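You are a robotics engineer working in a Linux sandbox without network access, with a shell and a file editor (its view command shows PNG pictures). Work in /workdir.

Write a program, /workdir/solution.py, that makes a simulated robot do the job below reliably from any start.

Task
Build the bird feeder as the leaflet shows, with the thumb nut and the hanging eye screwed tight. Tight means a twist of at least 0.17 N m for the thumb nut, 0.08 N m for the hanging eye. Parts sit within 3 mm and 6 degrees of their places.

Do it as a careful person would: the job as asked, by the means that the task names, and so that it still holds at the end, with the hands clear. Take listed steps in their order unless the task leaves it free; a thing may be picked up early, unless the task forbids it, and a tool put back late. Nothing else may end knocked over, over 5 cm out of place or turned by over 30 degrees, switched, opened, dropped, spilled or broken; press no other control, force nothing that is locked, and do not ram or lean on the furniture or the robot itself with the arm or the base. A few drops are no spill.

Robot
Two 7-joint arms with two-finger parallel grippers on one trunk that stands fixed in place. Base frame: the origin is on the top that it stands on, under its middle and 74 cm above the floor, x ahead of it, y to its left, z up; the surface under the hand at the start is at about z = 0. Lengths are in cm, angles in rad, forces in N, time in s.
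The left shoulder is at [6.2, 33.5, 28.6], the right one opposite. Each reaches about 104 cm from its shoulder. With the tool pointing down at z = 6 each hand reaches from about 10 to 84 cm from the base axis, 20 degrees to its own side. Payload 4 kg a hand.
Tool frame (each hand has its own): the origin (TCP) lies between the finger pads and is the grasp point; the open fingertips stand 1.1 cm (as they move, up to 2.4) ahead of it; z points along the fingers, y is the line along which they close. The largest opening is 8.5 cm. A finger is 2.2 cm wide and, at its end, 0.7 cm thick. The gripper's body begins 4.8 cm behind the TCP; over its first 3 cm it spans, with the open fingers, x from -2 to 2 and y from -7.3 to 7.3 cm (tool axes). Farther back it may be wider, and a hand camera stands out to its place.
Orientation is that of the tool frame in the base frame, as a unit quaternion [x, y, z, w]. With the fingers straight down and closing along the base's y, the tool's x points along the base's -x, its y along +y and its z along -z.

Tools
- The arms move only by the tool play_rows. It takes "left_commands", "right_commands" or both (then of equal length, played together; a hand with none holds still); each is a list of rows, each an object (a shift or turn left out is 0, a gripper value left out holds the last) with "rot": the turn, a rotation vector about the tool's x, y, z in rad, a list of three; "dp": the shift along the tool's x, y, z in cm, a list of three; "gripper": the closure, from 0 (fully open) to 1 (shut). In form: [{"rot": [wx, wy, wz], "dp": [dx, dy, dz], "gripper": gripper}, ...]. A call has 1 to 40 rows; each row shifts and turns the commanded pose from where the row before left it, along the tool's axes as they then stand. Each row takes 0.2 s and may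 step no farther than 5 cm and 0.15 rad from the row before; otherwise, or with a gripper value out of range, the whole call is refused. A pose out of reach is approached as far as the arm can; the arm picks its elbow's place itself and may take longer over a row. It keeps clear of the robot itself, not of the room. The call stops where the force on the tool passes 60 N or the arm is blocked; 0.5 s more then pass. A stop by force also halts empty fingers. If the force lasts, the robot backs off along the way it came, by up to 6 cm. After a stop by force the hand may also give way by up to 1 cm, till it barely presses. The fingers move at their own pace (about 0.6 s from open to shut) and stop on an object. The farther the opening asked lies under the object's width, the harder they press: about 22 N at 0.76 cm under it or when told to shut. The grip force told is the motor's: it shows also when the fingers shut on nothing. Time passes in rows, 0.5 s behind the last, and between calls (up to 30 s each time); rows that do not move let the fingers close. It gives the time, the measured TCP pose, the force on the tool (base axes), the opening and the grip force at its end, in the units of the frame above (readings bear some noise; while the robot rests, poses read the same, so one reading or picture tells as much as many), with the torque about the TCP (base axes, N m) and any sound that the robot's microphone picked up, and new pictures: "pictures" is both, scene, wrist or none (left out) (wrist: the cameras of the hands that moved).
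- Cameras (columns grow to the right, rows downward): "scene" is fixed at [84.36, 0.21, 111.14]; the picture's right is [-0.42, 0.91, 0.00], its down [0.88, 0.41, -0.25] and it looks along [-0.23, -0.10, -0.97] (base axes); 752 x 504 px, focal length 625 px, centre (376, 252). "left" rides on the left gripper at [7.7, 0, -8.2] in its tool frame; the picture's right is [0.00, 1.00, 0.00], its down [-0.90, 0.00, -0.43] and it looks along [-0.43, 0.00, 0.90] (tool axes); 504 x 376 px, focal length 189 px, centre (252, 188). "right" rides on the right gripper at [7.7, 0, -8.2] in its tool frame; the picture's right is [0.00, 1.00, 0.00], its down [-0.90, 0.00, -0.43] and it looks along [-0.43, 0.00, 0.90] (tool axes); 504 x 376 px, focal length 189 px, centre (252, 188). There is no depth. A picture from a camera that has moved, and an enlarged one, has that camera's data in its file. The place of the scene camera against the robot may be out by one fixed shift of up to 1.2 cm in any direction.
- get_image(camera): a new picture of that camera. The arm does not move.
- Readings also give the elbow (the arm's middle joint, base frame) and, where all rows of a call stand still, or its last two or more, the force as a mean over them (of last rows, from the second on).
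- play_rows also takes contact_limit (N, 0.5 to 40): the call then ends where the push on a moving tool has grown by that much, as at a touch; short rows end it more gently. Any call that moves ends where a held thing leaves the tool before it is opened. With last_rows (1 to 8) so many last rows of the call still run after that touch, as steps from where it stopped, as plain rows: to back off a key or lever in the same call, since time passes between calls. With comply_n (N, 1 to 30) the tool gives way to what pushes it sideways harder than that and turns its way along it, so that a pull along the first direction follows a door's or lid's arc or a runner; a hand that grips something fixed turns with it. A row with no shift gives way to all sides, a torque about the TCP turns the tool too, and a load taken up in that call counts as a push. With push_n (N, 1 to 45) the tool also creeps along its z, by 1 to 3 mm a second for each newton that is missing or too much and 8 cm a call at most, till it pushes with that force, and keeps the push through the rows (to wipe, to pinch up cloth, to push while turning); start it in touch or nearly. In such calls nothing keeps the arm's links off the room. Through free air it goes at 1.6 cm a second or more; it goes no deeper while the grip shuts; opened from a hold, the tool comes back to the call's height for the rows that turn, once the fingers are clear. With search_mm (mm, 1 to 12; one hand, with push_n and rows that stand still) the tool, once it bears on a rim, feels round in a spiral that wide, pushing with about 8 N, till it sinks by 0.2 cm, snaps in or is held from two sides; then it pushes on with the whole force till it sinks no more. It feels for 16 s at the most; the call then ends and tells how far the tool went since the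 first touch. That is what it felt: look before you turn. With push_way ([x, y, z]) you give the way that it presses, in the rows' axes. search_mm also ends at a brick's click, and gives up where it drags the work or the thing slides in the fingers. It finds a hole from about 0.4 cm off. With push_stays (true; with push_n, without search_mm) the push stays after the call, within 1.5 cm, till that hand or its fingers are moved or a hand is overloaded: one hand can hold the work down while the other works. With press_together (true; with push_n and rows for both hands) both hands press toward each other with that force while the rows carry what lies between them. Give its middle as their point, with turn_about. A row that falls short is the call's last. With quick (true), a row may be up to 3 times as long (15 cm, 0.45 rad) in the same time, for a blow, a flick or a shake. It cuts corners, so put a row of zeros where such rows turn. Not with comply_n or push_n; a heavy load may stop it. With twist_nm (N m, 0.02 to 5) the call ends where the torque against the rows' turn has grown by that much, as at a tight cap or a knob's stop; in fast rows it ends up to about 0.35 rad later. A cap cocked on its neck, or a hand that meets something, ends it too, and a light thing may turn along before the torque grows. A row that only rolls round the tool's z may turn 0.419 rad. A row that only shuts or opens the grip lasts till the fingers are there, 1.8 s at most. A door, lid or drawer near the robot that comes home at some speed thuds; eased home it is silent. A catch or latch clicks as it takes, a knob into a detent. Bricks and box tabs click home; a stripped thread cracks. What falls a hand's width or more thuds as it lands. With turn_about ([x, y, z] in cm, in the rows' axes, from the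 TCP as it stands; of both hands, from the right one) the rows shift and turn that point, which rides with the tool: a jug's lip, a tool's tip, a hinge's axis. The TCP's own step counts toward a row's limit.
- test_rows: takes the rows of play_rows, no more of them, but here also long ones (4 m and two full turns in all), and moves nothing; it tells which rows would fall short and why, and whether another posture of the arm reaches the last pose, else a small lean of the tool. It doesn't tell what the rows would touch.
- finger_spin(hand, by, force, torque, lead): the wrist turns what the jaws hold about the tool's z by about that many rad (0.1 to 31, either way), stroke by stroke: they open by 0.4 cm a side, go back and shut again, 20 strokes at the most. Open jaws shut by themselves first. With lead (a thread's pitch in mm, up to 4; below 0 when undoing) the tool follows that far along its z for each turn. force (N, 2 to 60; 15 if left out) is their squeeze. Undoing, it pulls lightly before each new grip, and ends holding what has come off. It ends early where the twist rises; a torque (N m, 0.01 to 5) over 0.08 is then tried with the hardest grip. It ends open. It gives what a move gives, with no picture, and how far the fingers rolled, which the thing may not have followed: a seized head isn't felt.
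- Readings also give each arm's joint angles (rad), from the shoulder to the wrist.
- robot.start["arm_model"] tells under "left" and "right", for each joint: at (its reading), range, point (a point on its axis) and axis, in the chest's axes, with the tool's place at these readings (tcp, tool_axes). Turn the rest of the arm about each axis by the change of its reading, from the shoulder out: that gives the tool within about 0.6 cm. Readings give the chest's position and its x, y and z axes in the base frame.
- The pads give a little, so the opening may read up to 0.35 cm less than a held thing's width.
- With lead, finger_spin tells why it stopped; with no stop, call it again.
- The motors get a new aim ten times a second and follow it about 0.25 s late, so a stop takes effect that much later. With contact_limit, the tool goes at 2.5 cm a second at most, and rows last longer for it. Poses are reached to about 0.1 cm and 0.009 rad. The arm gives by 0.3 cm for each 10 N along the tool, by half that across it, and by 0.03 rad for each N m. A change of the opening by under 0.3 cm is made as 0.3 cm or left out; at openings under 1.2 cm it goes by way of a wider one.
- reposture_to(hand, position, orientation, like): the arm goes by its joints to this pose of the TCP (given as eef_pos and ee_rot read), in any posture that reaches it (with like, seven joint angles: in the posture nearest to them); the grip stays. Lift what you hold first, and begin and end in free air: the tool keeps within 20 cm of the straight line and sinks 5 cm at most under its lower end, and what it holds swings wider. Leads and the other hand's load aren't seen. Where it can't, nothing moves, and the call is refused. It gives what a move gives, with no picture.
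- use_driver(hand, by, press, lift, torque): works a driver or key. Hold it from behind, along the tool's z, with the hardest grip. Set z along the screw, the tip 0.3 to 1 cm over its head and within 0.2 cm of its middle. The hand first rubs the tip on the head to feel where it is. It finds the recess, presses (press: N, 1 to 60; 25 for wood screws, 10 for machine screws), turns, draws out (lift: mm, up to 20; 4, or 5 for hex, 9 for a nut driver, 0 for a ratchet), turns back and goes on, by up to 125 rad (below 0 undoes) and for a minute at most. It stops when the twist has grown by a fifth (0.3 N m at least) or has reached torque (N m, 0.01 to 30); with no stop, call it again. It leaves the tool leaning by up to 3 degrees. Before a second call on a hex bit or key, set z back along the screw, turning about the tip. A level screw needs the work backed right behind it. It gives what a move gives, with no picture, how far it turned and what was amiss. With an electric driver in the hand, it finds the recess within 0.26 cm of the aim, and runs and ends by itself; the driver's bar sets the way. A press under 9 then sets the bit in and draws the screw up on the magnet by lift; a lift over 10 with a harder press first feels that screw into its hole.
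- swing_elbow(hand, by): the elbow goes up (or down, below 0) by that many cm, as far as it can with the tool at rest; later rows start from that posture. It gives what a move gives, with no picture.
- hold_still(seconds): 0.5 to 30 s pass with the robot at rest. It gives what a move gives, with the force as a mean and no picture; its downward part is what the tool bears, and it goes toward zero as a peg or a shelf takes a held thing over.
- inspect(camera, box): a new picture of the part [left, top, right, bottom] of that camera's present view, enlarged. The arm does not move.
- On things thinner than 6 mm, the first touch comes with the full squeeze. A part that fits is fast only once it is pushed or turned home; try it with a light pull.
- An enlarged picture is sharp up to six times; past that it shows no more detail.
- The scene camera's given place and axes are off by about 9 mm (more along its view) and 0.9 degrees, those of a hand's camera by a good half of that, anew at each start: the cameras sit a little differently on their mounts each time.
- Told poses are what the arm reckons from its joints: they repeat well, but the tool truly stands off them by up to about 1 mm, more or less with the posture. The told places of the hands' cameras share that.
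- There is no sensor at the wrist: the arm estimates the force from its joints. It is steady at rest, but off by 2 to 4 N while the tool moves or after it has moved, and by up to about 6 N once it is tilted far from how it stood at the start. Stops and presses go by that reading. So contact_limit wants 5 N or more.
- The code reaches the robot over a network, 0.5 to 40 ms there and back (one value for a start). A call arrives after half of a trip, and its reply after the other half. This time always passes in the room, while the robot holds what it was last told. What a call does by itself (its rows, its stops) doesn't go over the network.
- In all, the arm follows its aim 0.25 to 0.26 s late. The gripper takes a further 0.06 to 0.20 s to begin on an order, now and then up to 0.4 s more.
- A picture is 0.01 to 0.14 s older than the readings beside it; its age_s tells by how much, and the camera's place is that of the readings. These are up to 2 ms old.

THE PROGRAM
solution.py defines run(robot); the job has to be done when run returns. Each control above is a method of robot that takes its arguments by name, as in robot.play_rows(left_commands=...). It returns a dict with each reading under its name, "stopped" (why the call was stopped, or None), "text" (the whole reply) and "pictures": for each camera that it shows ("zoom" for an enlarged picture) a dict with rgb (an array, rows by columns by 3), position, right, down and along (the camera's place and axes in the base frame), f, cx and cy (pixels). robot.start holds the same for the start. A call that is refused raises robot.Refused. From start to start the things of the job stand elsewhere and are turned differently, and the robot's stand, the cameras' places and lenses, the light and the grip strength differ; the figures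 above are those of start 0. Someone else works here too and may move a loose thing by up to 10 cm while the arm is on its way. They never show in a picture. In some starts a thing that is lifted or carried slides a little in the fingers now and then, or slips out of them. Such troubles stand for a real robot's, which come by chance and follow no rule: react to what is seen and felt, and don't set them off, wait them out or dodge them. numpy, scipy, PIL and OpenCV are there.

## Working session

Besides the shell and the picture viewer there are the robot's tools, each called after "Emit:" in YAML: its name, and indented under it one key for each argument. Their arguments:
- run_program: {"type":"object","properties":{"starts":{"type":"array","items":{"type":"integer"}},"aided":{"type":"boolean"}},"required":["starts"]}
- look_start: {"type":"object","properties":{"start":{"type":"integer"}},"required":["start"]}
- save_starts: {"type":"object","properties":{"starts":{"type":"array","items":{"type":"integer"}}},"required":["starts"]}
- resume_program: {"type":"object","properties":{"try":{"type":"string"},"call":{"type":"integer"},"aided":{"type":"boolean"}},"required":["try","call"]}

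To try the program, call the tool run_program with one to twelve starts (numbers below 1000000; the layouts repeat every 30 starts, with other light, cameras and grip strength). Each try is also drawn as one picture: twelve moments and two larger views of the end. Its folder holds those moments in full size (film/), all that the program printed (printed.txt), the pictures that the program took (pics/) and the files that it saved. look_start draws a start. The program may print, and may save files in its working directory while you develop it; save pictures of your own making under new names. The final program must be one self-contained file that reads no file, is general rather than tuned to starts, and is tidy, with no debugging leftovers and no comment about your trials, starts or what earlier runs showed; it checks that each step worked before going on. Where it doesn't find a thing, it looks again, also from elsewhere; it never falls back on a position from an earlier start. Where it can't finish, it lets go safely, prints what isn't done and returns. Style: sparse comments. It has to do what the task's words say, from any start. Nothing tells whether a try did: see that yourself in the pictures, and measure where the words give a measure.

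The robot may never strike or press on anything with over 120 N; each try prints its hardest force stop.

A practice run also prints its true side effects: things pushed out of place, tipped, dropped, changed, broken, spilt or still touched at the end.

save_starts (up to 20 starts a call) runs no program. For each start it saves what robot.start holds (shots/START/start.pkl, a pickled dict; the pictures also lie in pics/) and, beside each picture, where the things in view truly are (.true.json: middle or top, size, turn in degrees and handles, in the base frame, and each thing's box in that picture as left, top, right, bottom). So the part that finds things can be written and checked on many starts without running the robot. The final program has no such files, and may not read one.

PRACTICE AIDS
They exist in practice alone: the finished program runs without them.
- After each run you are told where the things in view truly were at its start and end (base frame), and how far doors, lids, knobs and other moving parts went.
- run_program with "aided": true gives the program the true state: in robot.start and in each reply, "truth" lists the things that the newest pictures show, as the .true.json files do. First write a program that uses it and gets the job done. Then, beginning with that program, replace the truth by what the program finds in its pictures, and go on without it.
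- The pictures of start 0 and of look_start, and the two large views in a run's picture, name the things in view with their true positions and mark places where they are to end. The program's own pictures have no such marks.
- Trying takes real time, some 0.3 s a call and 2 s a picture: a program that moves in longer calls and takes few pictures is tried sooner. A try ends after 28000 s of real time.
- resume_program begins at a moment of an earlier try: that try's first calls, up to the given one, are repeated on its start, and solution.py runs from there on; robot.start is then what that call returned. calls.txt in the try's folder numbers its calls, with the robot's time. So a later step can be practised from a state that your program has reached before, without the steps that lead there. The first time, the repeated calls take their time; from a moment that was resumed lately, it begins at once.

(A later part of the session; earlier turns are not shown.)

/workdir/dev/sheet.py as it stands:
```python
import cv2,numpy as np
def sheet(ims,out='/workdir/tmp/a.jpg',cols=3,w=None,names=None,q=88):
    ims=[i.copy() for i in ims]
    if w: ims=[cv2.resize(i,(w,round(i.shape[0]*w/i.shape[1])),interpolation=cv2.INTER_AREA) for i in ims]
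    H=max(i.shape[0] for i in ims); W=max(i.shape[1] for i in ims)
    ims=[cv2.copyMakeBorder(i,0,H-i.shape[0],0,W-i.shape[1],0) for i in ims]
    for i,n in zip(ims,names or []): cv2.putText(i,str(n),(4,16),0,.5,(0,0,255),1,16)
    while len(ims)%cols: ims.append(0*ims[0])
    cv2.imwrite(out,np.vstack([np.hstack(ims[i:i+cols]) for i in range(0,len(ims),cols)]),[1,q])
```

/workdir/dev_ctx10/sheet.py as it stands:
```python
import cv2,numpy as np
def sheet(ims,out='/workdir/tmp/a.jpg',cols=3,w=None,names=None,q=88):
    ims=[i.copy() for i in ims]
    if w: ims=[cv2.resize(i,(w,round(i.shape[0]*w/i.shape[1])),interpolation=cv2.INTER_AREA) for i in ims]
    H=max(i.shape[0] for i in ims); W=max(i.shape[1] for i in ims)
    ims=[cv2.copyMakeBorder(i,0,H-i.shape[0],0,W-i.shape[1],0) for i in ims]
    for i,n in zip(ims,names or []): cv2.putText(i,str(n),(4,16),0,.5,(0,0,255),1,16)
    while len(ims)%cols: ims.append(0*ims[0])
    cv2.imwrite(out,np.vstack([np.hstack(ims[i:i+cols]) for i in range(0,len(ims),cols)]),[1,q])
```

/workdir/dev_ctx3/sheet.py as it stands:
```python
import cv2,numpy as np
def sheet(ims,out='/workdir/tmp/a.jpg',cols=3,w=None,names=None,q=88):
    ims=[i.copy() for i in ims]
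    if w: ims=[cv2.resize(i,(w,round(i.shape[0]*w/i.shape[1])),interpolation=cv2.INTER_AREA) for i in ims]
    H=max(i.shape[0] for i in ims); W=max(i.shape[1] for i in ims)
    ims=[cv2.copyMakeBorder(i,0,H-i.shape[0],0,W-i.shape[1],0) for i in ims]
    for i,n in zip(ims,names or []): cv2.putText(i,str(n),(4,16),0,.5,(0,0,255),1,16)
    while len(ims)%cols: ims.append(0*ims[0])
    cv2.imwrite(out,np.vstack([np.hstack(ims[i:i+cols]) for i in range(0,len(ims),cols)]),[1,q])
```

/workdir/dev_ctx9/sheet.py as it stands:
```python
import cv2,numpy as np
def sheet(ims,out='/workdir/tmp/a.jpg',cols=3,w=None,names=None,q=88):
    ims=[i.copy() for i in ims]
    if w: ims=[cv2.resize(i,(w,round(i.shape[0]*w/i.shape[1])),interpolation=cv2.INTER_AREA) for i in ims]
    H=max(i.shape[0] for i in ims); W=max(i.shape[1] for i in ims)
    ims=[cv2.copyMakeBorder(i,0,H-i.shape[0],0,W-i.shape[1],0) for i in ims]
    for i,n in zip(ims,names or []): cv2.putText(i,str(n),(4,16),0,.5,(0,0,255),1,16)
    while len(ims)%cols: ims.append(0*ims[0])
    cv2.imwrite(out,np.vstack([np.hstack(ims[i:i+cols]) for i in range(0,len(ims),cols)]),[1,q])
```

```bash
cd /workdir && cat dev/k_work.py | grep -v "^ *LOG("
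```

```text
# ---------------------------------------------------------------- keeping track

class Moved(Failed):
    """A thing is not where the plan had it."""


def use(arm):
    """Gives one arm the table to itself."""
    arm.other.park()
    arm.rig.active = arm


def hover(rig, point, turned, facing=None):
    """Brings a hand's camera high over a point, or as near as an arm gets; tells whether that worked."""
    def remoteness(arm):
        return abs(norm((point - arm.chain.shoulder)[:2]) - 38) + 12 * (arm is not rig.active)

    for arm in sorted(rig.workers() or rig.arms.values(), key=remoteness):
        use(arm)
        out = (point - arm.chain.shoulder) * vec(1, 1, 0)
        for (most, height), more in itertools.product(((70, HIGH - 8), (55, HIGH)), (0, 0.8, -0.8, 1.6, -1.6, PI)):
            yaw = bearing(out if facing is None else point - facing) + turned + more
            place = vec(*arm.chain.shoulder[:2], height) + np.clip(norm(out), 28, most) * unit(out) - 5 * heading(yaw)
            with contextlib.suppress(Blocked):
                arm.travel([arm.leg(Pose(place, tool_axes(yaw)), 2.5)])
                return True
    return False


def examine(rig, kind, point, reach, hunches=()):
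    """Looks from several sides for a part that may lie any way at all round a point."""
    around, views = point + (reach + BOUNDS[kind][1]) * np.vstack([np.eye(3), -np.eye(3)]), []
    for angle in bearing(point) + np.array([0, 4, 8, 2, 6, 10, 1, 5, 9, 3, 7, 11]) * PI / 6:
        eye = vec(*point[:2], HIGH) + 0.4 * (HIGH - point[2]) * heading(angle)
        sight = np.linspace(point, eye, 60)[8:]
        if len(views) < 3 and all(norm(eye - view.frame.p) > 0.35 * (HIGH - point[2]) for view in views):
            if all(thing.distance(sight, 1).min() > 0 for thing in rig.things) and hover(rig, eye, 0, point):
                views += [view for view in [rig.active.camera.view(around, 0)] if view.shows(point, 20)]
    fit = locate(views, kind, point, reach, rig.things, hunches)
    skin = fit.pose @ SKINS[kind]
    if fit.support > 0.55 and min(skin[:, 2].min(), *(other.distance(skin, 1).min() for other in rig.things)) < 0.7:
        thing = Thing(kind, levelled(kind, fit.pose), 0.15)
        thing.fitted = kind in SCREWED and thing.pose.tilt < 0.3 and norm((thing.pose.p - rig.base.pose.p)[:2]) < 0.5
        rig.things.append(thing)


def survey(rig, needed, kinds=tuple(COUNTS)):
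    """Finds what is missing: by the scene camera, then with the arms out of its way, then with the hands.
    What stays hidden is left till it is needed."""
    views, examined = [], []

    def lacking():
        return [kind for kind in needed if not any(kind in SCREWED or not thing.fitted for thing in rig.of_kind(kind))]

    def wanted():
        return [kind for kind in rig.missing() if kind in lacking() or (kind in kinds and kind not in rig.hidden)]

    def strays():
        return [kind for kind in wanted() if kind in [*rig.lost, *lacking()] and kind not in FIXTURES and rig.of_kind("base")]

    def complete(camera):
        views.append(camera.view())
        camera.review(views[-1], rig.loose())
        camera.search(views[-1], kinds)
        for kind in strays() if camera is not rig.scene else ():
            spots = [(point, reach) for point, reach in blobs(views[-1], kind, alike(rig.things, kind))
                     if norm(point - views[-1].frame.p) < 60 and on_table(views[-1], Thing(kind, Pose(point - UP)), rig.things)]
            for point, reach in sorted(spots, key=lambda spot: norm(spot[0] - rig.lost.get(kind, rig.base.pose).p))[:2]:
                if kind in wanted() and len(examined) < 5 and all(norm(point - old) > 3 for old in examined):
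                    examined.append(point)
                    examine(rig, kind, point + UP, reach + 1)
        return not wanted()

    def lookouts():
        """Where things were last, then round the feeder, then what no picture has shown, then all over the table."""
        for kind in wanted():
            places = [rig.lost[kind]] if kind in rig.lost else [holder.pose for holder in rig.of_kind("holder") if kind == "perch"]
            yield from ((place.p, turned) for place in places for turned in (0, 2.2) if kind in wanted())
        yield from ((rig.base.pose.p + 16 * heading(k * PI / 2), 0, rig.base.pose.p) for k in range(4) if strays())
        for turned in (0, PI):
            points = table_points(rig, 12 if len(rig.ground) > 5 else 40, 4.0)
            points = points[np.min([thing.distance(points, 2) for thing in rig.things], 0) > 1]
            for _ in range(6):
                for view in views:
                    sharp = view.f > 3 * view.frame.local(points)[:, 2]
                    points = points[~(sharp & view.shows(points, 12) & view.unhidden(points, rig.things))]
                if len(points):
                    near = np.linalg.norm(points[:, None] - points, axis=2) < 14
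                    pull = near.sum(1) / (10 + np.min([np.linalg.norm(points - thing.centre, axis=1) for thing in rig.things], 0))
                    yield points[pull.argmax()], turned
                    points = points[~near[pull.argmax()]]
            views.clear()

    if complete(rig.scene) or (any([arm.park() for arm in rig.arms.values()]) and complete(rig.scene)):
        return
    if any(hover(rig, *lookout) and complete(rig.active.camera) for lookout in lookouts()):
        return
    rig.hidden |= set(wanted())
    if lacking():
        raise Stuck("not found: " + ", ".join(lacking()))


def search_seats(rig, seats):
    """A part that was lost over its place may have dropped in there; if it sits right, it is left there."""
    kind = seats[0].kind
    for seat in list(seats):
        place = rig.base.pose @ seat.pose
        if kind in rig.missing() and kind in rig.lost and norm((rig.lost[kind].p - place.p)[:2]) < 4:
            turns = [Pose(0.4 * UP * (kind in SCREWED), rot_z(k * PI / 6)) for k in range(6 if kind == "eye" else 1)]
            examine(rig, kind, place @ BOUNDS[kind][0], 4.0, [place @ turned for turned in turns])
        for thing in rig.loose() if kind not in SCREWED + ("ring",) else ():
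            if thing.kind == kind and seat in seats and norm(thing.pose.p - place.p) < 0.3 and thing.pose.tilt < 4 * DEG:
                thing.pose, thing.doubt, thing.fitted = place, 0.0, True
                seats.remove(seat)


def check_surroundings(visit):
    """Looks whether anything has been moved while the arm was on its way."""
    arm, rig = visit.arm, visit.arm.rig
    near = [thing for thing in rig.loose() if thing.distance(visit.tool.p[None], 30)[0] < 25 and thing is not visit.thing]
    for camera in (arm.camera, rig.scene) if near else ():
        camera.review(camera.view(), near)
        if any(thing not in rig.things for thing in near):
            raise Moved("something has been moved")


# ---------------------------------------------------------------- handling

@contextlib.contextmanager
def visiting(visit):
    """Goes to the top of a visit; after trouble below, comes straight back up."""
    arm, arrived = visit.arm, False
    use(arm)
    try:
        arm.travel(visit.legs)
        arrived = True
        yield arm
    except Failed as trouble:
        if isinstance(trouble, Blocked):
            arm.barred.append(visit.tool)
        rise = visit.legs[0].pose.p[2] - arm.pose.p[2]
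        if arrived and rise > 0.5:
            with contextlib.suppress(Failed):
                arm.go([arm.pose.shifted(rise * UP)], step=1.0)
        raise


def measure_hold(arm):
    """Looks how the thing sits in the fingers."""
    fit = arm.camera.fit_held()
    hold = arm.pose.inverse() @ fit.pose
    if fit.support < 0.4 or abs(arm.gap - arm.grip.width) > 0.45:
        arm.setbacks += 2
        raise Failed(f"the {arm.held.kind} does not sit right in the fingers")
    arm.hold, arm.held.pose = hold, fit.pose


def sight_loose(arm, thing, doubt):
    """Looks at a thing that is about to be taken and puts its pose right."""
    view = arm.camera.close_up(thing.kind, thing.pose, 0.4 + 2 * doubt)
    fit = arm.camera.fit_standing(thing, doubt, [view], lean=0.1 * (rest_of(thing) == len(RESTS[thing.kind])))
    if fit.count < 50:
        return
    if fit.support < 0.42:
        arm.rig.refute(thing)
        raise Moved(f"the {thing.kind} is not where it was")
    pose = standing(thing, fit.pose)
    if thing.kind == "ring" and thing.level:
        pose = pose @ port_turn(view, Thing("ring", fit.pose))
    thing.pose, thing.doubt = pose, 0.0


def grasp(visit):
    """Goes down and shuts the fingers on the thing, unless a closer look calls for another plan."""
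    arm, thing, tool = visit.arm, visit.thing, visit.place.inverse() @ visit.tool
    arm.set_gap(visit.legs[0].gap)
    check_surroundings(visit)
    sight_loose(arm, thing, 0.25 + thing.doubt)
    down = replace(visit.legs[1], pose=thing.pose @ tool, room=0.6 * visit.legs[1].room, table=0.03)
    above = down.pose.shifted(visit.legs[0].pose.p - visit.tool.p)
    if thing.pose.apart(visit.place, 6) > 1.5 or not arm.way_clear(above, [down]):
        return False
    arm.go([above, above.shifted(-2 * UP)])
    arm.go([down.pose], contact_limit=10)
    sight_loose(arm, thing, 0.12)
    if down.pose.apart(thing.pose @ tool, 3) > 0.5:
        raise Moved(f"the {thing.kind} has shifted")
    arm.set_gap(0)
    if abs(arm.gap - visit.grip.width) > 0.45:
        arm.set_gap(down.gap)
        arm.rig.refute(thing)
        raise Failed(f"the fingers did not shut on the {thing.kind} as planned")
    hold = arm.pose.inverse() @ thing.pose
    arm.held, arm.grip, arm.setbacks = thing, visit.grip, 0
    arm.hold = hold.shifted(vec(0, tool.inverse().p[1] - hold.p[1], 0))
    fit = arm.camera.fit_standing(thing, 0.1)
    if fit.support > 0.5:
        arm.hold = arm.pose.inverse() @ fit.pose
    return True


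def take(visit):
    with visiting(visit) as arm:
        if grasp(visit):
            arm.go([arm.aim.shifted(visit.legs[0].pose.p - visit.tool.p)], step=1.5)
            measure_hold(arm)


def let_go(arm, gap):
    arm.held.pose = arm.pose @ arm.hold
    arm.held = None
    arm.set_gap(arm.gap + 0.3)
    arm.set_gap(gap)


def lay(visit):
    """Sets the held thing down on the table; feels its way from higher up if it is unsure of the hold."""
    thing, sure = visit.thing, False
    with visiting(visit) as arm:
        check_surroundings(visit)
        with contextlib.suppress(Failed):
            measure_hold(arm)
            sure = True
        tool = visit.place @ arm.hold.inverse()
        arm.go([tool.shifted((0.8 if sure else 4) * UP)], step=2)
        arm.go([tool.shifted(-0.05 * UP)], step=0.2, strict=False, contact_limit=7)
        let_go(arm, visit.legs[1].gap)
        thing.pose = settled(thing.kind, visit.place)
        thing.doubt = 0.2 if thing.pose is visit.place else 0.5
        arm.go([tool.shifted(RISE * UP)], step=1.5)
        if sure and layings(thing.kind, arm.grip)[0] < len(RESTS[thing.kind]):
            arm.camera.review(arm.camera.view(), [thing])
        else:
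            arm.rig.forget(thing)


def lower(arm, place, step=0.2, limit=7):
    """Lowers the held thing towards a place till it bears; tells how much of the way is left."""
    arm.go([place.shifted(-0.15 * UP) @ arm.hold.inverse()], step=step, strict=False, contact_limit=limit)
    return (arm.pose @ arm.hold).p[2] - place.p[2]


def slide_down(arm, place):
    """Lowers the held thing along the rod. The force reading is rough, so it takes two stops at one height to make a catch."""
    left = math.inf
    while left > 0.3:
        before, left = left, lower(arm, place, 0.5, 10)
        if left > max(0.3, before - 1):
            raise Failed(f"the {arm.held.kind} catches on the way down")


def enter(arm, place, height):
    """Sinks the held thing to a height over a place; where it bears on the rim, tries again a little to either side.
    Gives the place as it was found."""
    across = unit(arm.pose.R[:, 0] * vec(1, 1, 0))
    for k, side in [(0, 0), (1, 0), (-1, 0), (2, 0), (-2, 0), (0, 1), (0, -1), (3, 0), (-3, 0)]:
        aim = place.shifted(0.1 * (k * across + side * np.cross(UP, across)) + height * UP)
        if k or side:
            if not arm.tool_clear([aim @ arm.hold.inverse()], Leg(None, arm.gap, 0.15)):
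                break
            arm.go([arm.aim.shifted(0.4 * UP)])
            arm.go_exactly(aim.shifted((left + 0.3) * UP) @ arm.hold.inverse())
        lower(arm, aim)
        measure_hold(arm)
        left = (arm.pose @ arm.hold).p[2] - aim.p[2]
        if left < 0.25:
            return aim.shifted(-height * UP)
    raise Failed(f"the {arm.held.kind} does not go in")


def sight_base(arm, views, mouth):
    """The base's pose as this arm sees it, truest at the mouth. Once the roof is on, that shows where the rod is."""
    rig, base = arm.rig, arm.rig.base
    roof = next((thing for thing in rig.of_kind("roof") if thing.fitted), None)

    def fit_base(views, pose, doubt):
        spread = doubt * vec(1, 1, 0.4, 0.01, 0.01, 0.22)
        return fit_shape(views, "base", pose, spread, others=arm.camera.beside(base), centre=pose @ mouth)

    fit = arm.camera.fit_standing(roof, 0.4, views) if roof else fit_base(views, base.pose, 0.2)
    if fit.support < 0.4:
        rig.forget(base)
        raise Moved("the base is not where it was")
    pose = fit.pose
    if roof:
        pose = base.pose.shifted(fit.pose.p - roof.pose.p)
        rig.move(base, standing(base, pose))
        rod = fit_base(views[-1:], pose, 0.06)
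        pose = rod.pose if rod.support > 0.7 else pose
    seen = Pose(pose @ mouth - rot_z(pose.yaw) @ mouth, rot_z(pose.yaw))
    rig.move(base, standing(base, seen))
    return seen


def line_up(visit):
    """Brings the held thing just over its socket or the rod's tip; gives its place as this arm sees it."""
    arm, base, seat = visit.arm, visit.arm.rig.base, visit.seat
    mouth = seat.pose.p + seat.depth * UP if seat.kind == "perch" else ROD_TOP * UP
    relative = base.pose.inverse() @ visit.place
    around = mouth + np.array([[1, 1, 0.5], [-1, -1, -1.5], [1, -1, 0], [-1, 1, 0]])

    def over(height):
        return (seen @ relative).shifted((mouth[2] - relative.p[2] + height) * UP) @ arm.hold.inverse()

    if seat.kind == "roof":
        arm.go([arm.aim @ Pose((-8, 0, 0))], rest=2)
    views = [arm.camera.view(base.pose @ DISH), arm.camera.view(base.pose @ around)]
    seen = sight_base(arm, views, mouth)
    if seat.kind == "roof":
        arm.go([over(RISE)])
    arm.go([over(2.5)], rest=2)
    measure_hold(arm)
    if seat.kind != "roof":
        seen = sight_base(arm, views + [arm.camera.view(base.pose @ around)], mouth)
    arm.go_exactly(over(0.4))
    return seen @ relative


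def run_down(arm, strokes, depth):
    """Screws the held thing down by half turns; tells whether it came to a firm stop."""
    top, width = arm.aim, arm.gap
    centre = top @ (arm.hold.p * vec(1, 0, 1))
    square = Pose(centre, rot_z(top.yaw)) @ arm.grip.tool

    def at(stroke, angle):
        return (square if stroke else top).turned(-angle * UP, centre).shifted(-min(0.05 * stroke, depth) * UP)

    for stroke in range(strokes):
        if stroke:
            arm.set_gap(3.6)
            if stroke == 1:
                arm.go([at(stroke, PI)])
            arm.go([at(stroke, PI / 2), at(stroke, 0)], swing=0.4)
            arm.go_exactly(at(stroke, 0))
            arm.set_gap(0)
        angle = 0.0
        while angle < PI - 0.05:
            ahead = [at(stroke, a) for a in (PI / 2, PI) if a > angle + 0.05]
            free = arm.go(ahead, swing=0.12, strict=False, twist_nm=0.3)
            angle = PI if free else max(angle + 0.02, wrap(top.yaw - arm.pose.yaw - PI / 2) + PI / 2)
            if not free and arm.held.kind == "nut":
                return True
            for _ in range(0 if free else 6):
                prised = arm.gap > width + 0.025
                angle += 0.03 if prised else 0.06
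                arm.go([at(stroke, angle)], rest=2, strict=False)
                if prised and arm.gap > width + 0.025:
                    return True
            if arm.gap > width + 0.025 and arm.held.kind == "eye":
                return True
    return False


def spin_tight(arm):
    """Tightens the nut, with the fingertips well off the roof, till the twist has risen twice in a row; tells whether it did."""
    arm.go([arm.pose.shifted(0.15 * UP)])
    firm = 0
    for _ in range(6):
        reply = arm.rig.call("finger_spin", hand=arm.name, by=12.6, lead=1.0, torque=0.3)
        firm = firm + 1 if any(word in (reply["stopped"] or "") for word in ("torque asked", "too hard")) else 0
        if firm == 2:
            return True
    return False


def screw(arm, seat):
    """Screws the nut or the eye tight; the flat eye prises the fingers apart when it is."""
    thing, base = arm.held, arm.rig.base
    thing.fitted, base.doubt = True, 0.4
    try:
        tight = run_down(arm, 12 if thing.kind == "nut" else 16, max(0.0, (arm.aim @ arm.hold).p[2] - seat.pose.p[2]))
    finally:
        if arm.held:
            let_go(arm, 3.6)
    if thing.kind == "nut":
        tight = spin_tight(arm)
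    arm.set_gap(4.0)
    arm.go([arm.pose @ Pose((0, 0, -6))], step=2)
    place = sight_base(arm, [arm.camera.close_up("nut", thing.pose, 3.0)], ROD_TOP * UP) @ seat.pose
    thing.pose = Pose(place.p, rot_z(thing.pose.yaw))
    fit = arm.camera.fit_standing(thing, 0.08, sink=0.3)
    if fit.support > 0.55 and fit.pose.p[2] > place.p[2] + 0.3:
        thing.pose, tight = fit.pose, False
    if not tight:
        raise Failed(f"the {thing.kind} does not come tight")


def screw_on(visit, seat):
    """Takes up the screwing of a part that is on the rod already; tells whether it is tight now."""
    with visiting(visit) as arm:
        if not grasp(visit):
            return False
        screw(arm, seat)
        return True


def seat_part(visit):
    thing, seat = visit.thing, visit.seat
    visit.arm.setbacks += 1
    with visiting(visit) as arm:
        place = line_up(visit)
        if seat.kind in ("cone", "roof") + SCREWED:
            place = enter(arm, place, ROD_TOP - (0.37 if seat.kind == "eye" else 1.5) - seat.pose.p[2])
        if seat.kind in SCREWED:
            left = lower(arm, place) if seat.kind == "nut" else (arm.pose @ arm.hold).p[2] - place.p[2]
            arm.go([place.shifted((left - 0.05) * UP) @ arm.hold.inverse()], strict=False)
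            return screw(arm, seat)
        if seat.kind != "perch":
            slide_down(arm, place.shifted((seat.depth + 0.8) * UP))
        for last in (False, False, True):
            if seat.kind in ("ring", "tube"):
                arm.go_exactly(place.shifted((seat.depth + 0.5) * UP) @ arm.hold.inverse())
            enter(arm, place, 0.0)
            if last or seat.kind != "ring" or abs(wrap(thing.pose.yaw - place.yaw)) < 2.5 * DEG:
                break
            arm.go([arm.aim.shifted((seat.depth + 0.5) * UP)], step=0.3)
        let_go(arm, visit.legs[1].gap)
        arm.go([arm.pose @ Pose((0, 0, -6))], step=2)
        thing.pose = place
        fit = arm.camera.fit_standing(thing, 0.15, sink=0.3, lean=0.03)
        if fit.support < 0.3 or norm(fit.pose.p - place.p) > 0.35 or fit.pose.tilt > 5 * DEG:
            arm.rig.forget(thing)
            raise Failed(f"the {thing.kind} does not sit in its place")
        thing.pose, thing.fitted = Pose(arm.rig.base.pose @ seat.pose.p, place.R), True
```

```bash
cd /workdir && cat dev/m_main.py | grep -v "^ *LOG("
```

```text
# ---------------------------------------------------------------- the job

# A poor picture can also make a fit fail in its arithmetic.
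TROUBLES = (Failed, ArithmeticError, ValueError, LookupError, cv2.error)


def get_ready(rig):
    """Clears the view, sets the cameras right by the base, and finds everything."""
    for arm in rig.arms.values():
        arm.go([Pose(vec(*arm.pose.p[:2], max(HIGH, arm.pose.p[2])), arm.pose.R)], strict=False)
    for arm in rig.arms.values():
        arm.park()
    survey(rig, ("base",), ("base", "leaflet"))
    for arm in 2 * sorted(rig.arms.values(), key=lambda arm: abs(norm((rig.base.centre - arm.chain.shoulder)[:2]) - 45)):
        for thing in rig.of_kind("base") + rig.of_kind("holder") + rig.of_kind("roof"):
            if not arm.camera.calibrated:
                with contextlib.suppress(Failed):
                    use(arm)
                    arm.camera.calibrate(thing)
        if arm.camera.calibrated and not rig.scene.calibrated:
            for each in (arm, arm.other):
                each.uncover(rig.base.pose @ DISH)
            rig.scene.calibrate(rig.base)
            for leaflet in rig.of_kind("leaflet") if rig.scene.calibrated else ():
                rig.forget(leaflet)
            rig.scene.search(rig.scene.view())
            if "leaflet" in rig.missing():
                survey(rig, (), ("leaflet",))
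    if not rig.workers():
        raise Failed("neither hand gets a good look at the base")
    rig.ready = True


def set_aside(arm):
    """Leaves the held thing on a roomy spot near by, a new one each time; if need be, however it falls."""
    rig, thing = arm.rig, arm.held
    spots = sorted(good_spots(rig, thing, arm, [arm], 12), key=lambda spot: sum(norm(spot - old) < 5 for old in rig.sidings))
    for grip, spot in itertools.product((arm.grip, replace(arm.grip, tool=arm.hold.inverse(), final=False)), spots):
        visit = best_visit(visits_to_lay(arm, thing, arm.hold, grip, spot), 2)
        if visit:
            arm.grip = grip
            rig.sidings.append(spot)
            return lay(visit)
    raise Stuck(f"there is no room to set the {thing.kind} down")


def fetch(rig, seats):
    """Takes the part that comes next, or clears the way to it."""
    kind = seats[0].kind
    started = [thing for thing in rig.of_kind(kind) if thing.fitted and kind in SCREWED]
    if started:
        visits = list(filter(None, (visit_to_take(arm, started[0], GRIPS[kind][0]) for arm in rig.workers())))
        if not visits:
            raise Failed(f"the {kind} cannot be reached")
        if screw_on(min(visits, key=lambda visit: visit.cost), seats[0]):
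            seats.clear()
        return
    visit = Planner(rig, seats).choose([thing for thing in rig.loose() if thing.kind == kind])
    take(visit)
    if visit.aside and visit.arm.held:
        set_aside(visit.arm)


def deliver(arm, seats):
    """Brings the held part to its seat, or else to where it can be taken better; with ample room if there is any."""
    def to_seat():
        return arm.grip.final and arm.setbacks < 2 and visit_to_seat(arm, arm.held, arm.hold, arm.grip.width, seats)

    def to_table():
        return Planner(arm.rig, seats).relay(arm, arm.held, arm.hold, arm.grip)

    plans = (to_seat, to_table) if arm.held.kind == seats[0].kind else ()
    for plan, ample in itertools.product(plans, (arm.rig.supposing, contextlib.nullcontext)):
        with ample():
            visit = plan()
        if visit and visit.seat:
            seat_part(visit)
            return seats.remove(visit.seat)
        if visit:
            arm.vain_grips.append(arm.grip)
            return lay(visit)
    return set_aside(arm)


def advance(rig, seats):
    """Does the next thing towards filling one of the seats."""
    arm = next((arm for arm in rig.arms.values() if arm.held), None)
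    if "base" in rig.missing():
        survey(rig, ("base",))
    if arm and arm.held:
        deliver(arm, seats)
        return
    search_seats(rig, seats)
    if seats:
        survey(rig, ("base", seats[0].kind))
        fetch(rig, seats)


def persist(work, done, setbacks):
    """Repeats some work till it is done, through so many setbacks."""
    for _ in range(4 * setbacks):
        if done():
            return
        try:
            work()
        except TROUBLES as trouble:
            print(f"Setback: {trouble}.")
            setbacks -= 4 if isinstance(trouble, Stuck) else 1
            if setbacks <= 0:
                raise
    raise Failed("the work makes no headway")


def clear_away(rig):
    """Sets down what is held and takes the hands away."""
    for arm in sorted(rig.arms.values(), key=lambda arm: arm is not rig.active):
        with contextlib.suppress(*TROUBLES):
            persist(lambda: set_aside(arm), lambda: arm.held is None, 3)
        with contextlib.suppress(*TROUBLES):
            if arm.held:
                arm.go([arm.pose.shifted(-arm.pose.p[2] * UP)], step=0.5, strict=False, contact_limit=7)
                let_go(arm, min(arm.gap + 2, OPEN))
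        with contextlib.suppress(*TROUBLES):
            arm.park()


def run(robot):
    rig, steps = Rig(robot), [list(seats) for seats in STEPS]
    try:
        persist(lambda: get_ready(rig), lambda: rig.ready, 5)
        for seats in steps:
            persist(lambda: advance(rig, seats), lambda: not seats, 8 + 2 * len(seats))
        print("The feeder is built.")
    except TROUBLES as trouble:
        print(f"Stopped: {trouble}. Not done:", ", ".join(seat.kind for seats in steps for seat in seats))
    clear_away(rig)
```

Emit:
run_program:
  starts: [500,501,502,503,504,505,506,507,508,509]

```text
start 500: the program ran to its end; ended at 989 s after 701 calls; force stops 0; side effects: none; picture: runs/043_start500/film.png
truly, at the start (base frame, cm): feeder base middle [42.6, 7.8, 11.3], turned 44.0 degrees; perch middle [51.1, -32.2, 2.3], turned -69.0 degrees; perch middle [73.0, -17.3, 2.3], turned -30.0 degrees; perch middle [71.3, -25.3, 2.3], turned 16.0 degrees; perch middle [28.6, -15.3, 2.3], turned 94.0 degrees; seed cone middle [37.2, 23.7, 1.4], turned 4.0 degrees; port ring middle [18.8, -12.1, 1.6], turned 39.0 degrees; seed tube middle [38.9, -13.6, 2.8], turned -138.0 degrees; port ring middle [48.8, -6.7, 1.6], turned 40.0 degrees; seed tube middle [13.0, 6.4, 2.8], turned -72.0 degrees; feeder roof middle [59.9, -28.8, 2.3], turned 134.0 degrees; thumb nut middle [25.7, 25.6, 0.8], turned 70.0 degrees; hanging eye middle [63.3, -5.9, 0.8], turned 131.0 degrees; leaflet middle [39.1, -43.3, 13.3], turned 126.0 degrees; perch holder middle [53.7, -17.0, 1.1], turned 135.0 degrees
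truly, at the end (base frame, cm): feeder base middle [42.6, 7.8, 11.3], turned 41.0 degrees; perch middle [48.8, 7.4, 3.1], turned -94.0 degrees; perch middle [42.2, 1.6, 3.1], turned -6.0 degrees; perch middle [36.4, 8.2, 3.1], turned 86.0 degrees; perch middle [43.0, 14.0, 3.1], turned -3.0 degrees; seed cone middle [42.6, 7.7, 2.9], turned 36.0 degrees; port ring middle [42.6, 7.9, 9.7], turned 131.0 degrees; seed tube middle [42.6, 7.8, 13.3], turned -141.0 degrees; port ring middle [42.7, 7.8, 2.4], turned 42.0 degrees; seed tube middle [42.6, 7.9, 6.0], turned -151.0 degrees; feeder roof middle [42.6, 7.8, 17.7], turned 140.0 degrees; thumb nut middle [42.6, 7.8, 20.7], turned 42.0 degrees; hanging eye middle [42.6, 7.8, 23.8], turned -154.0 degrees; leaflet middle [39.1, -43.3, 13.3], turned 126.0 degrees
The feeder is built.

start 501: the program ran to its end; ended at 927 s after 663 calls; force stops 0; side effects: none; picture: runs/043_start501/film.png
truly, at the start (base frame, cm): feeder base middle [38.7, -10.6, 11.3], turned -82.0 degrees; perch middle [17.9, -30.3, 2.3], turned -6.0 degrees; perch middle [37.3, -26.2, 2.3], turned 113.0 degrees; perch middle [30.8, -34.6, 2.3], turned -85.0 degrees; perch middle [22.8, -36.3, 2.3], turned -121.0 degrees; seed cone middle [83.2, -5.8, 1.4], turned 51.0 degrees; port ring middle [56.9, -29.6, 1.6], turned -68.0 degrees; seed tube middle [62.6, -3.9, 2.8], turned 16.0 degrees; port ring middle [62.0, -19.7, 1.6], turned -88.0 degrees; seed tube middle [72.7, -30.4, 2.8], turned -78.0 degrees; feeder roof middle [9.6, -12.4, 2.3], turned -18.0 degrees; thumb nut middle [68.4, -21.8, 0.8], turned -17.0 degrees; hanging eye middle [39.2, -34.9, 0.8], turned -57.0 degrees; leaflet middle [20.2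, 17.2, 13.3], turned 1.0 degrees; perch holder middle [25.0, -16.0, 1.1], turned 0.0 degrees
truly, at the end (base frame, cm): feeder base middle [38.7, -10.6, 11.3], turned -83.0 degrees; perch middle [42.6, -5.8, 3.1], turned -38.0 degrees; perch middle [34.9, -15.5, 3.1], turned -38.0 degrees; perch middle [43.6, -14.5, 3.1], turned -129.0 degrees; seed cone middle [38.8, -10.7, 2.9], turned 118.0 degrees; port ring middle [38.8, -10.7, 9.7], turned 7.0 degrees; port ring middle [38.7, -10.6, 2.4], turned -83.0 degrees; seed tube middle [38.8, -10.7, 6.0], turned -10.0 degrees; feeder roof middle [38.8, -10.7, 17.7], turned -26.0 degrees; thumb nut middle [38.7, -10.6, 20.7], turned -66.0 degrees; hanging eye middle [38.7, -10.6, 23.8], turned 21.0 degrees
The feeder is built.

start 502: the program ran to its end; ended at 985 s after 640 calls; force stops 0; side effects: none; picture: runs/043_start502/film.png
truly, at the start (base frame, cm): feeder base middle [55.1, -8.7, 11.3], turned -83.0 degrees; perch middle [66.9, -34.4, 2.3], turned -92.0 degrees; perch middle [38.2, -1.1, 3.5], turned 21.0 degrees; perch middle [41.4, -28.1, 2.3], turned 32.0 degrees; perch middle [20.7, -32.2, 2.3], turned -41.0 degrees; seed cone middle [64.7, -26.3, 1.4], turned 159.0 degrees; port ring middle [54.2, -29.4, 1.6], turned -143.0 degrees; seed tube middle [75.2, -34.5, 2.8], turned 95.0 degrees; port ring middle [73.6, -18.5, 1.6], turned 35.0 degrees; seed tube middle [73.8, -8.4, 2.8], turned -132.0 degrees; feeder roof middle [20.1, -8.5, 2.3], turned -83.0 degrees; thumb nut middle [64.8, 7.2, 0.8], turned -79.0 degrees; hanging eye middle [55.5, -21.7, 0.8], turned -77.0 degrees; perch holder middle [39.1, -8.3, 1.1], turned -8.0 degrees; leaflet middle [24.0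, 16.7, 13.3], turned -1.0 degrees
truly, at the end (base frame, cm): feeder base middle [55.0, -8.7, 11.3], turned -84.0 degrees; perch middle [59.9, -12.6, 3.1], turned 50.0 degrees; perch middle [51.2, -13.6, 3.1], turned -39.0 degrees; perch middle [50.2, -4.8, 3.1], turned 51.0 degrees; perch middle [58.9, -3.8, 3.1], turned -39.0 degrees; port ring middle [55.1, -8.7, 9.7], turned 96.0 degrees; port ring middle [55.0, -8.7, 2.4], turned -84.0 degrees; seed tube middle [55.1, -8.7, 6.0], turned -141.0 degrees; feeder roof middle [55.0, -8.7, 17.7], turned 13.0 degrees; thumb nut middle [55.0, -8.7, 20.7], turned -151.0 degrees; hanging eye middle [55.0, -8.7, 23.8], turned 156.0 degrees
Setback: the nut slipped out of the fingers.
The feeder is built.

start 503: the program ran to its end; ended at 1047 s after 728 calls; force stops 0; side effects: none; picture: runs/043_start503/film.png
truly, at the start (base frame, cm): feeder base middle [44.7, -9.7, 11.3], turned -5.0 degrees; perch middle [62.5, -5.0, 2.3], turned 6.0 degrees; perch middle [52.3, -33.2, 2.3], turned -145.0 degrees; perch middle [67.5, -17.0, 1.2], turned 50.0 degrees; perch middle [24.4, -13.1, 2.3], turned -160.0 degrees; seed cone middle [59.5, 1.6, 1.4], turned 108.0 degrees; port ring middle [26.4, 11.8, 1.6], turned -53.0 degrees; seed tube middle [30.8, 3.4, 2.8], turned -162.0 degrees; port ring middle [7.6, 11.3, 1.6], turned -125.0 degrees; seed tube middle [50.2, 11.6, 2.8], turned -113.0 degrees; feeder roof middle [76.6, -22.7, 2.3], turned 75.0 degrees; thumb nut middle [37.6, 25.3, 0.8], turned -89.0 degrees; hanging eye middle [70.4, -6.7, 0.8], turned 172.0 degrees; leaflet middle [39.2, -43.6, 13.3], turned 128.0 degrees; perch holder middle [59.5, -20.9, 1.1], turned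 142.0 degrees
truly, at the end (base frame, cm): feeder base middle [44.6, -9.6, 11.3], turned -13.0 degrees; perch middle [39.4, -12.9, 3.1], turned 122.0 degrees; perch middle [47.9, -14.9, 3.1], turned -148.0 degrees; perch middle [41.4, -4.4, 3.1], turned 32.0 degrees; perch middle [49.9, -6.4, 3.1], turned 122.0 degrees; seed cone middle [44.7, -9.6, 2.9], turned 97.0 degrees; port ring middle [44.6, -9.6, 2.4], turned 167.0 degrees; seed tube middle [44.6, -9.5, 13.3], turned 154.0 degrees; port ring middle [44.6, -9.5, 9.7], turned 166.0 degrees; seed tube middle [44.6, -9.6, 6.0], turned -156.0 degrees; feeder roof middle [44.6, -9.6, 17.7], turned 47.0 degrees; thumb nut middle [44.6, -9.6, 20.7], turned -153.0 degrees; hanging eye middle [44.6, -9.6, 23.8], turned -28.0 degrees; leaflet middle [39.2, -43.6, 13.3], turned 128.0 degrees
The feeder is built.

start 504: the program ran to its end; ended at 976 s after 700 calls; force stops 0; side effects: none; picture: runs/043_start504/film.png
truly, at the start (base frame, cm): feeder base middle [48.7, -21.8, 11.3], turned 7.0 degrees; perch middle [40.8, -45.2, 2.3], turned -11.0 degrees; perch middle [66.2, -44.6, 2.3], turned -131.0 degrees; perch middle [36.5, -33.6, 2.3], turned -1.0 degrees; perch middle [59.2, -42.1, 2.3], turned 163.0 degrees; seed cone middle [65.5, -36.3, 1.4], turned -146.0 degrees; port ring middle [63.1, -1.0, 1.6], turned -166.0 degrees; seed tube middle [25.1, -6.0, 2.8], turned 48.0 degrees; port ring middle [67.9, -22.7, 1.6], turned -147.0 degrees; seed tube middle [29.1, -17.7, 2.8], turned -88.0 degrees; feeder roof middle [61.9, -62.4, 2.3], turned 122.0 degrees; thumb nut middle [62.3, -15.4, 0.8], turned -167.0 degrees; hanging eye middle [53.3, -36.3, 0.8], turned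 123.0 degrees; leaflet middle [24.5, -61.7, 13.3], turned 97.0 degrees
truly, at the end (base frame, cm): feeder base middle [48.6, -21.8, 11.3], turned 6.0 degrees; perch middle [53.5, -25.7, 3.1], turned 51.0 degrees; perch middle [52.5, -17.0, 3.1], turned 141.0 degrees; perch middle [43.8, -17.9, 3.1], turned 51.0 degrees; perch middle [44.8, -26.6, 3.1], turned -38.0 degrees; seed cone middle [48.6, -21.7, 2.9], turned -107.0 degrees; port ring middle [48.6, -21.8, 2.4], turned -173.0 degrees; seed tube middle [48.6, -21.8, 13.3], turned 53.0 degrees; port ring middle [48.6, -21.8, 9.7], turned -173.0 degrees; seed tube middle [48.6, -21.8, 6.0], turned 7.0 degrees; feeder roof middle [48.7, -21.7, 17.7], turned 132.0 degrees; thumb nut middle [48.6, -21.8, 20.7], turned 166.0 degrees; hanging eye middle [48.6, -21.8, 23.8], turned -129.0 degrees; leaflet middle [24.5, -61.7, 13.3], turned 97.0 degrees
The feeder is built.

start 505: the program ran to its end; ended at 1039 s after 724 calls; force stops 0; side effects: none; picture: runs/043_start505/film.png
truly, at the start (base frame, cm): feeder base middle [38.9, 28.4, 11.3], turned -72.0 degrees; perch middle [35.7, -1.4, 2.3], turned 162.0 degrees; perch middle [59.2, 32.9, 2.3], turned 83.0 degrees; perch middle [48.7, 12.9, 2.3], turned 97.0 degrees; perch middle [54.5, 23.5, 3.5], turned 49.0 degrees; seed cone middle [16.0, 30.4, 1.4], turned -176.0 degrees; port ring middle [34.7, 11.5, 1.6], turned 47.0 degrees; seed tube middle [24.8, -0.9, 2.8], turned -69.0 degrees; port ring middle [15.2, 12.5, 1.6], turned -99.0 degrees; seed tube middle [11.8, 22.5, 2.8], turned 12.0 degrees; feeder roof middle [80.7, 19.9, 2.3], turned 153.0 degrees; thumb nut middle [1.8, 19.1, 0.8], turned 17.0 degrees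; hanging eye middle [66.3, 6.1, 0.8], turned 124.0 degrees; leaflet middle [49.8, -22.8, 13.3], turned 165.0 degrees; perch holder middle [55.6, 18.9, 1.1], turned 180.0 degrees
truly, at the end (base frame, cm): feeder base middle [39.0, 28.5, 11.3], turned -73.0 degrees; perch middle [41.8, 34.0, 3.1], turned 152.0 degrees; perch middle [44.5, 25.7, 3.1], turned 62.0 degrees; port ring middle [39.0, 28.5, 9.7], turned 18.0 degrees; seed tube middle [39.0, 28.5, 6.0], turned -147.0 degrees; port ring middle [39.0, 28.5, 2.4], turned -163.0 degrees; feeder roof middle [39.0, 28.5, 17.7], turned -95.0 degrees; thumb nut middle [39.0, 28.5, 20.7], turned -116.0 degrees; hanging eye middle [39.0, 28.5, 23.8], turned 123.0 degrees
The feeder is built.

start 506: the program ran to its end; ended at 1023 s after 715 calls; force stops 0; side effects: none; picture: runs/043_start506/film.png
truly, at the start (base frame, cm): feeder base middle [63.9, 32.7, 11.3], turned -161.0 degrees; perch middle [59.5, 1.7, 2.3], turned 111.0 degrees; perch middle [68.0, 7.3, 2.3], turned 107.0 degrees; perch middle [37.4, 12.2, 2.3], turned 2.0 degrees; perch middle [69.9, -2.2, 2.3], turned 45.0 degrees; seed cone middle [41.2, 17.7, 1.4], turned -20.0 degrees; port ring middle [40.2, 26.1, 1.6], turned -114.0 degrees; seed tube middle [67.3, 59.0, 2.8], turned 45.0 degrees; port ring middle [34.9, 52.3, 1.6], turned -116.0 degrees; seed tube middle [42.0, 35.9, 2.8], turned 49.0 degrees; feeder roof middle [41.8, -4.4, 2.3], turned 97.0 degrees; thumb nut middle [49.1, 31.5, 0.8], turned 18.0 degrees; hanging eye middle [52.5, -6.7, 0.8], turned -66.0 degrees; leaflet middle [18.7, 3.7, 13.3], turned 88.0 degrees; perch holder middle [51.0, 10.0, 1.1], turned 90.0 degrees
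truly, at the end (base frame, cm): feeder base middle [63.8, 32.9, 11.3], turned -174.0 degrees; perch middle [68.7, 29.0, 3.1], turned -129.0 degrees; perch middle [67.7, 37.7, 3.1], turned -40.0 degrees; perch middle [59.9, 28.1, 3.1], turned -39.0 degrees; perch middle [59.0, 36.8, 3.1], turned 51.0 degrees; seed cone middle [63.8, 32.9, 2.9], turned -125.0 degrees; port ring middle [63.8, 33.0, 2.4], turned 5.0 degrees; port ring middle [63.8, 33.0, 9.7], turned 96.0 degrees; seed tube middle [63.8, 33.0, 6.0], turned -21.0 degrees; feeder roof middle [63.9, 33.0, 17.7], turned 57.0 degrees; thumb nut middle [63.8, 32.9, 20.7], turned -25.0 degrees; hanging eye middle [63.8, 32.9, 23.8], turned 25.0 degrees
Setback: the tube slipped out of the fingers.
The feeder is built.

start 507: the program ran to its end; ended at 909 s after 643 calls; force stops 0; side effects: none; picture: runs/043_start507/film.png
truly, at the start (base frame, cm): feeder base middle [45.1, -11.6, 11.3], turned -141.0 degrees; perch middle [71.2, -23.8, 2.3], turned 177.0 degrees; perch middle [74.7, -29.6, 2.3], turned 79.0 degrees; perch middle [57.3, 7.4, 2.3], turned -6.0 degrees; perch middle [75.2, -16.7, 2.3], turned -115.0 degrees; seed cone middle [30.9, -21.2, 1.4], turned -142.0 degrees; port ring middle [43.2, 7.7, 1.6], turned 141.0 degrees; seed tube middle [47.0, 22.5, 2.8], turned 166.0 degrees; port ring middle [51.4, 13.4, 1.6], turned -131.0 degrees; seed tube middle [22.5, -1.4, 2.8], turned -82.0 degrees; feeder roof middle [68.8, -41.1, 2.3], turned 157.0 degrees; thumb nut middle [64.4, -6.5, 0.8], turned 13.0 degrees; hanging eye middle [52.8, -23.3, 0.8], turned 64.0 degrees; perch holder middle [64.3, -20.5, 1.1], turned 135.0 degrees; leaflet middle [46.4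, -51.3, 13.3], turned 147.0 degrees
truly, at the end (base frame, cm): feeder base middle [45.2, -11.6, 11.3], turned -141.0 degrees; perch middle [44.5, -17.8, 3.1], turned 174.0 degrees; perch middle [51.4, -12.3, 3.1], turned -96.0 degrees; perch middle [45.9, -5.4, 3.1], turned -6.0 degrees; perch middle [39.0, -10.9, 3.1], turned -96.0 degrees; seed cone middle [45.2, -11.5, 2.9], turned -103.0 degrees; port ring middle [45.2, -11.6, 9.7], turned 128.0 degrees; seed tube middle [45.2, -11.6, 6.0], turned 175.0 degrees; port ring middle [45.2, -11.7, 2.4], turned -141.0 degrees; seed tube middle [45.2, -11.6, 13.3], turned -74.0 degrees; feeder roof middle [45.2, -11.6, 17.7], turned 151.0 degrees; thumb nut middle [45.2, -11.6, 20.7], turned -25.0 degrees; hanging eye middle [45.2, -11.6, 23.8], turned -96.0 degrees; leaflet middle [46.4, -51.3, 13.3], turned 147.0 degrees
The feeder is built.

start 508: the program ran to its end; ended at 1041 s after 714 calls; force stops 0; side effects: none; picture: runs/043_start508/film.png
truly, at the start (base frame, cm): feeder base middle [46.4, -8.1, 11.3], turned -120.0 degrees; perch middle [60.0, -2.2, 2.3], turned 73.0 degrees; perch middle [33.2, -14.6, 2.3], turned 150.0 degrees; perch middle [58.0, 5.7, 2.3], turned 82.0 degrees; perch middle [73.3, -10.7, 2.3], turned 142.0 degrees; seed cone middle [21.2, -9.5, 1.4], turned -105.0 degrees; port ring middle [15.0, 8.6, 1.6], turned -57.0 degrees; seed tube middle [36.0, 24.7, 2.8], turned -153.0 degrees; port ring middle [18.3, 20.6, 1.6], turned -143.0 degrees; seed tube middle [41.0, 9.4, 2.8], turned -127.0 degrees; feeder roof middle [80.4, -27.8, 2.3], turned -176.0 degrees; thumb nut middle [43.6, 16.6, 0.8], turned 71.0 degrees; hanging eye middle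 [68.1, -21.2, 0.8], turned 121.0 degrees; perch holder middle [57.3, -20.5, 1.1], turned 135.0 degrees; leaflet middle [33.3, -50.5, 13.3], turned 155.0 degrees
truly, at the end (base frame, cm): feeder base middle [46.5, -8.2, 11.3], turned -121.0 degrees; perch middle [52.5, -6.6, 3.1], turned -76.0 degrees; perch middle [45.0, -2.1, 3.1], turned -166.0 degrees; perch middle [40.4, -9.7, 3.1], turned 104.0 degrees; perch middle [48.0, -14.2, 3.1], turned -166.0 degrees; seed cone middle [46.4, -8.2, 2.9], turned -17.0 degrees; port ring middle [46.4, -8.1, 2.4], turned 58.0 degrees; seed tube middle [46.4, -8.1, 6.0], turned -168.0 degrees; feeder roof middle [46.5, -8.1, 17.7], turned -174.0 degrees; thumb nut middle [46.5, -8.2, 20.7], turned 49.0 degrees; hanging eye middle [46.5, -8.2, 23.8], turned -105.0 degrees; leaflet middle [33.3, -50.5, 13.3], turned 155.0 degrees
Setback: the ring is not where it was.
The feeder is built.

start 509: the program ran to its end; ended at 1100 s after 784 calls; force stops 0; side effects: feeder ring1 on the floor; picture: runs/043_start509/film.png
truly, at the start (base frame, cm): feeder base middle [23.1, 24.3, 11.3], turned -162.0 degrees; perch middle [47.9, 39.1, 2.3], turned -11.0 degrees; perch middle [27.7, 59.3, 2.3], turned 100.0 degrees; perch middle [19.6, 46.5, 2.3], turned -24.0 degrees; perch middle [22.8, 57.8, 2.3], turned -44.0 degrees; seed cone middle [16.4, 39.1, 1.4], turned -102.0 degrees; port ring middle [6.4, 17.3, 1.6], turned 23.0 degrees; seed tube middle [-2.5, 24.0, 2.8], turned -177.0 degrees; port ring middle [-11.4, 13.0, 1.6], turned -121.0 degrees; seed tube middle [10.9, 6.6, 2.8], turned -66.0 degrees; feeder roof middle [58.8, 50.7, 2.3], turned 165.0 degrees; thumb nut middle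 [10.4, 46.1, 0.8], turned 177.0 degrees; hanging eye middle [38.6, 66.1, 0.8], turned -91.0 degrees; leaflet middle [58.5, 17.0, 13.3], turned -132.0 degrees; perch holder middle [34.6, 43.1, 1.1], turned -135.0 degrees
truly, at the end (base frame, cm): feeder base middle [23.1, 24.3, 11.3], turned -162.0 degrees; perch middle [17.6, 27.2, 3.1], turned -117.0 degrees; perch middle [20.3, 18.8, 3.1], turned -27.0 degrees; perch middle [28.7, 21.5, 3.1], turned -118.0 degrees; perch middle [26.0, 29.9, 3.1], turned -27.0 degrees; seed cone middle [23.1, 24.3, 2.9], turned -113.0 degrees; port ring middle [23.2, 24.3, 2.4], turned 17.0 degrees; seed tube middle [23.2, 24.4, 6.1], turned -173.0 degrees; seed tube middle [10.9, 6.6, 2.8], turned -66.0 degrees; feeder roof middle [58.8, 50.7, 2.3], turned 165.0 degrees; thumb nut middle [10.4, 46.1, 0.8], turned 177.0 degrees; hanging eye middle [38.6, 66.1, 0.8], turned -91.0 degrees
Setback: the ring slipped out of the fingers.
Setback: not found: ring.
Setback: not found: ring.
Setback: not found: ring.
Stopped: not found: ring. Not done: ring, tube, roof, nut, eye
```

View /workdir/runs/043_start509/film.png

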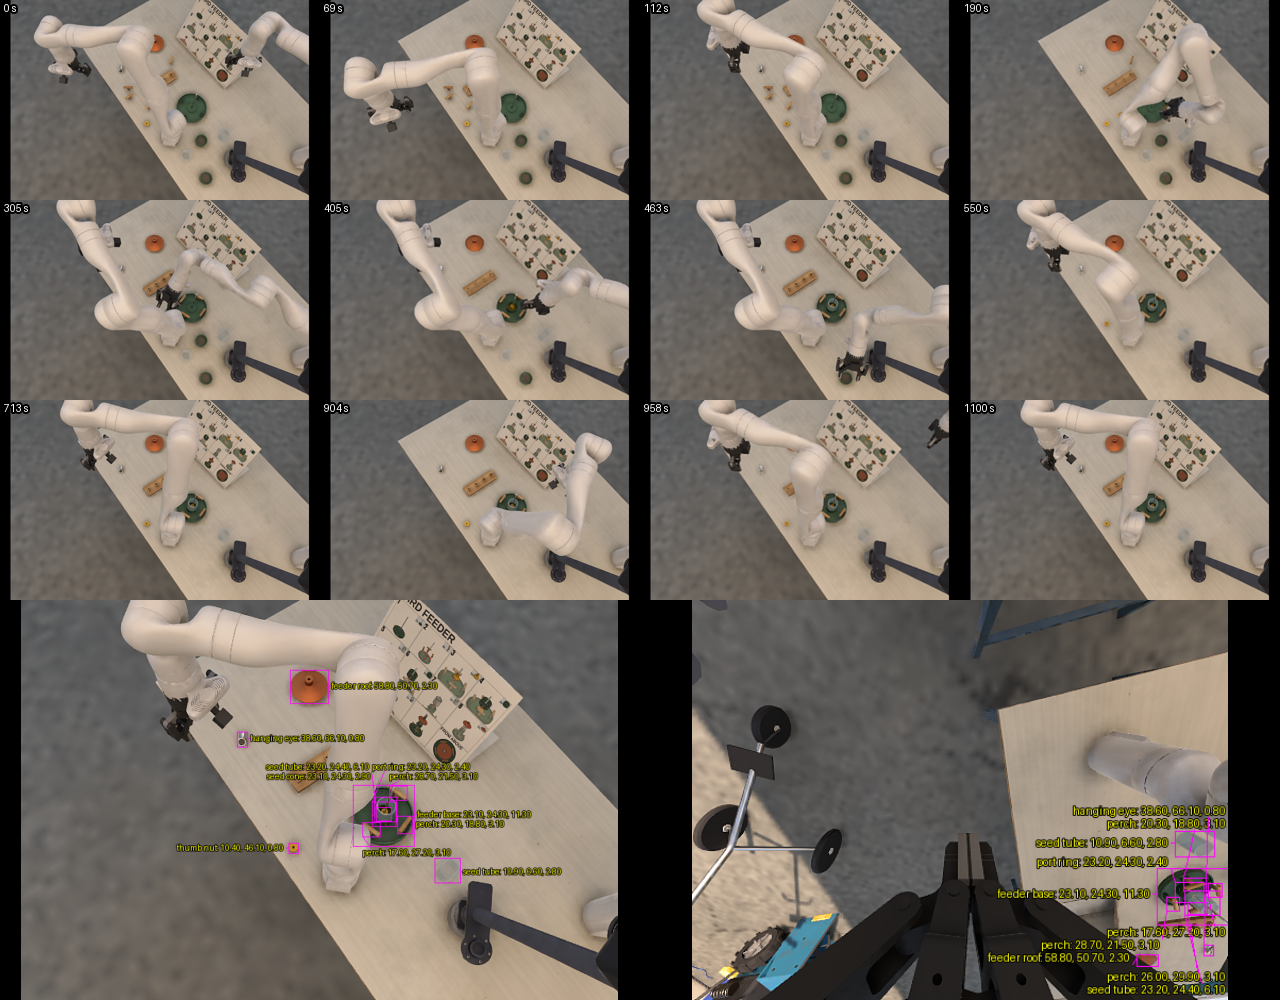

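```bash
cd /workdir && ls runs/043_start509 runs/043_start509/film; ls runs/043_start509/pics | wc -l; grep -n -i "left the tool\|thud" runs/043_start509/calls.txt | head; sed -n 1,3p runs/043_start509/calls.txt; cat tmp/o.py
```

```text
runs/043_start509:
calls.txt
film
film.png
pics
printed.txt
solution.py

runs/043_start509/film:
00_0s.png
01_69s.png
02_112s.png
03_190s.png
04_305s.png
05_405s.png
06_463s.png
07_550s.png
08_713s.png
09_904s.png
10_958s.png
11_1100s.png
480
1 1.2 s play_rows
2 3.0 s play_rows
3 3.1 s test_rows
import sys,glob; sys.path[:0]=['/workdir','/workdir/dev']
from lib import *
from sheet import *
cols=int(sys.argv[1]); w=int(sys.argv[2]); ims=[]; names=[]
for k in sys.argv[3:]:
    if '_' in k: run=sorted(glob.glob('/workdir/runs/'+k.replace('_','_start')))[0]; continue
    v=recorded(f'{run}/v_{int(k.strip("+")):03d}.pkl'); T=[t for t in v.things if t.kind not in('trunk',) and v.shows(t.centre,-150)]
    ims.append(overlay(v,T if k.endswith('+') else [],T,.75)); names.append(k+' '+v.name[0]+' '+[b for b in v.by if b not in('close_up','fit_standing')][0]+f' {v.time:.0f}')
sheet(ims,cols=cols,w=w,names=names)
```

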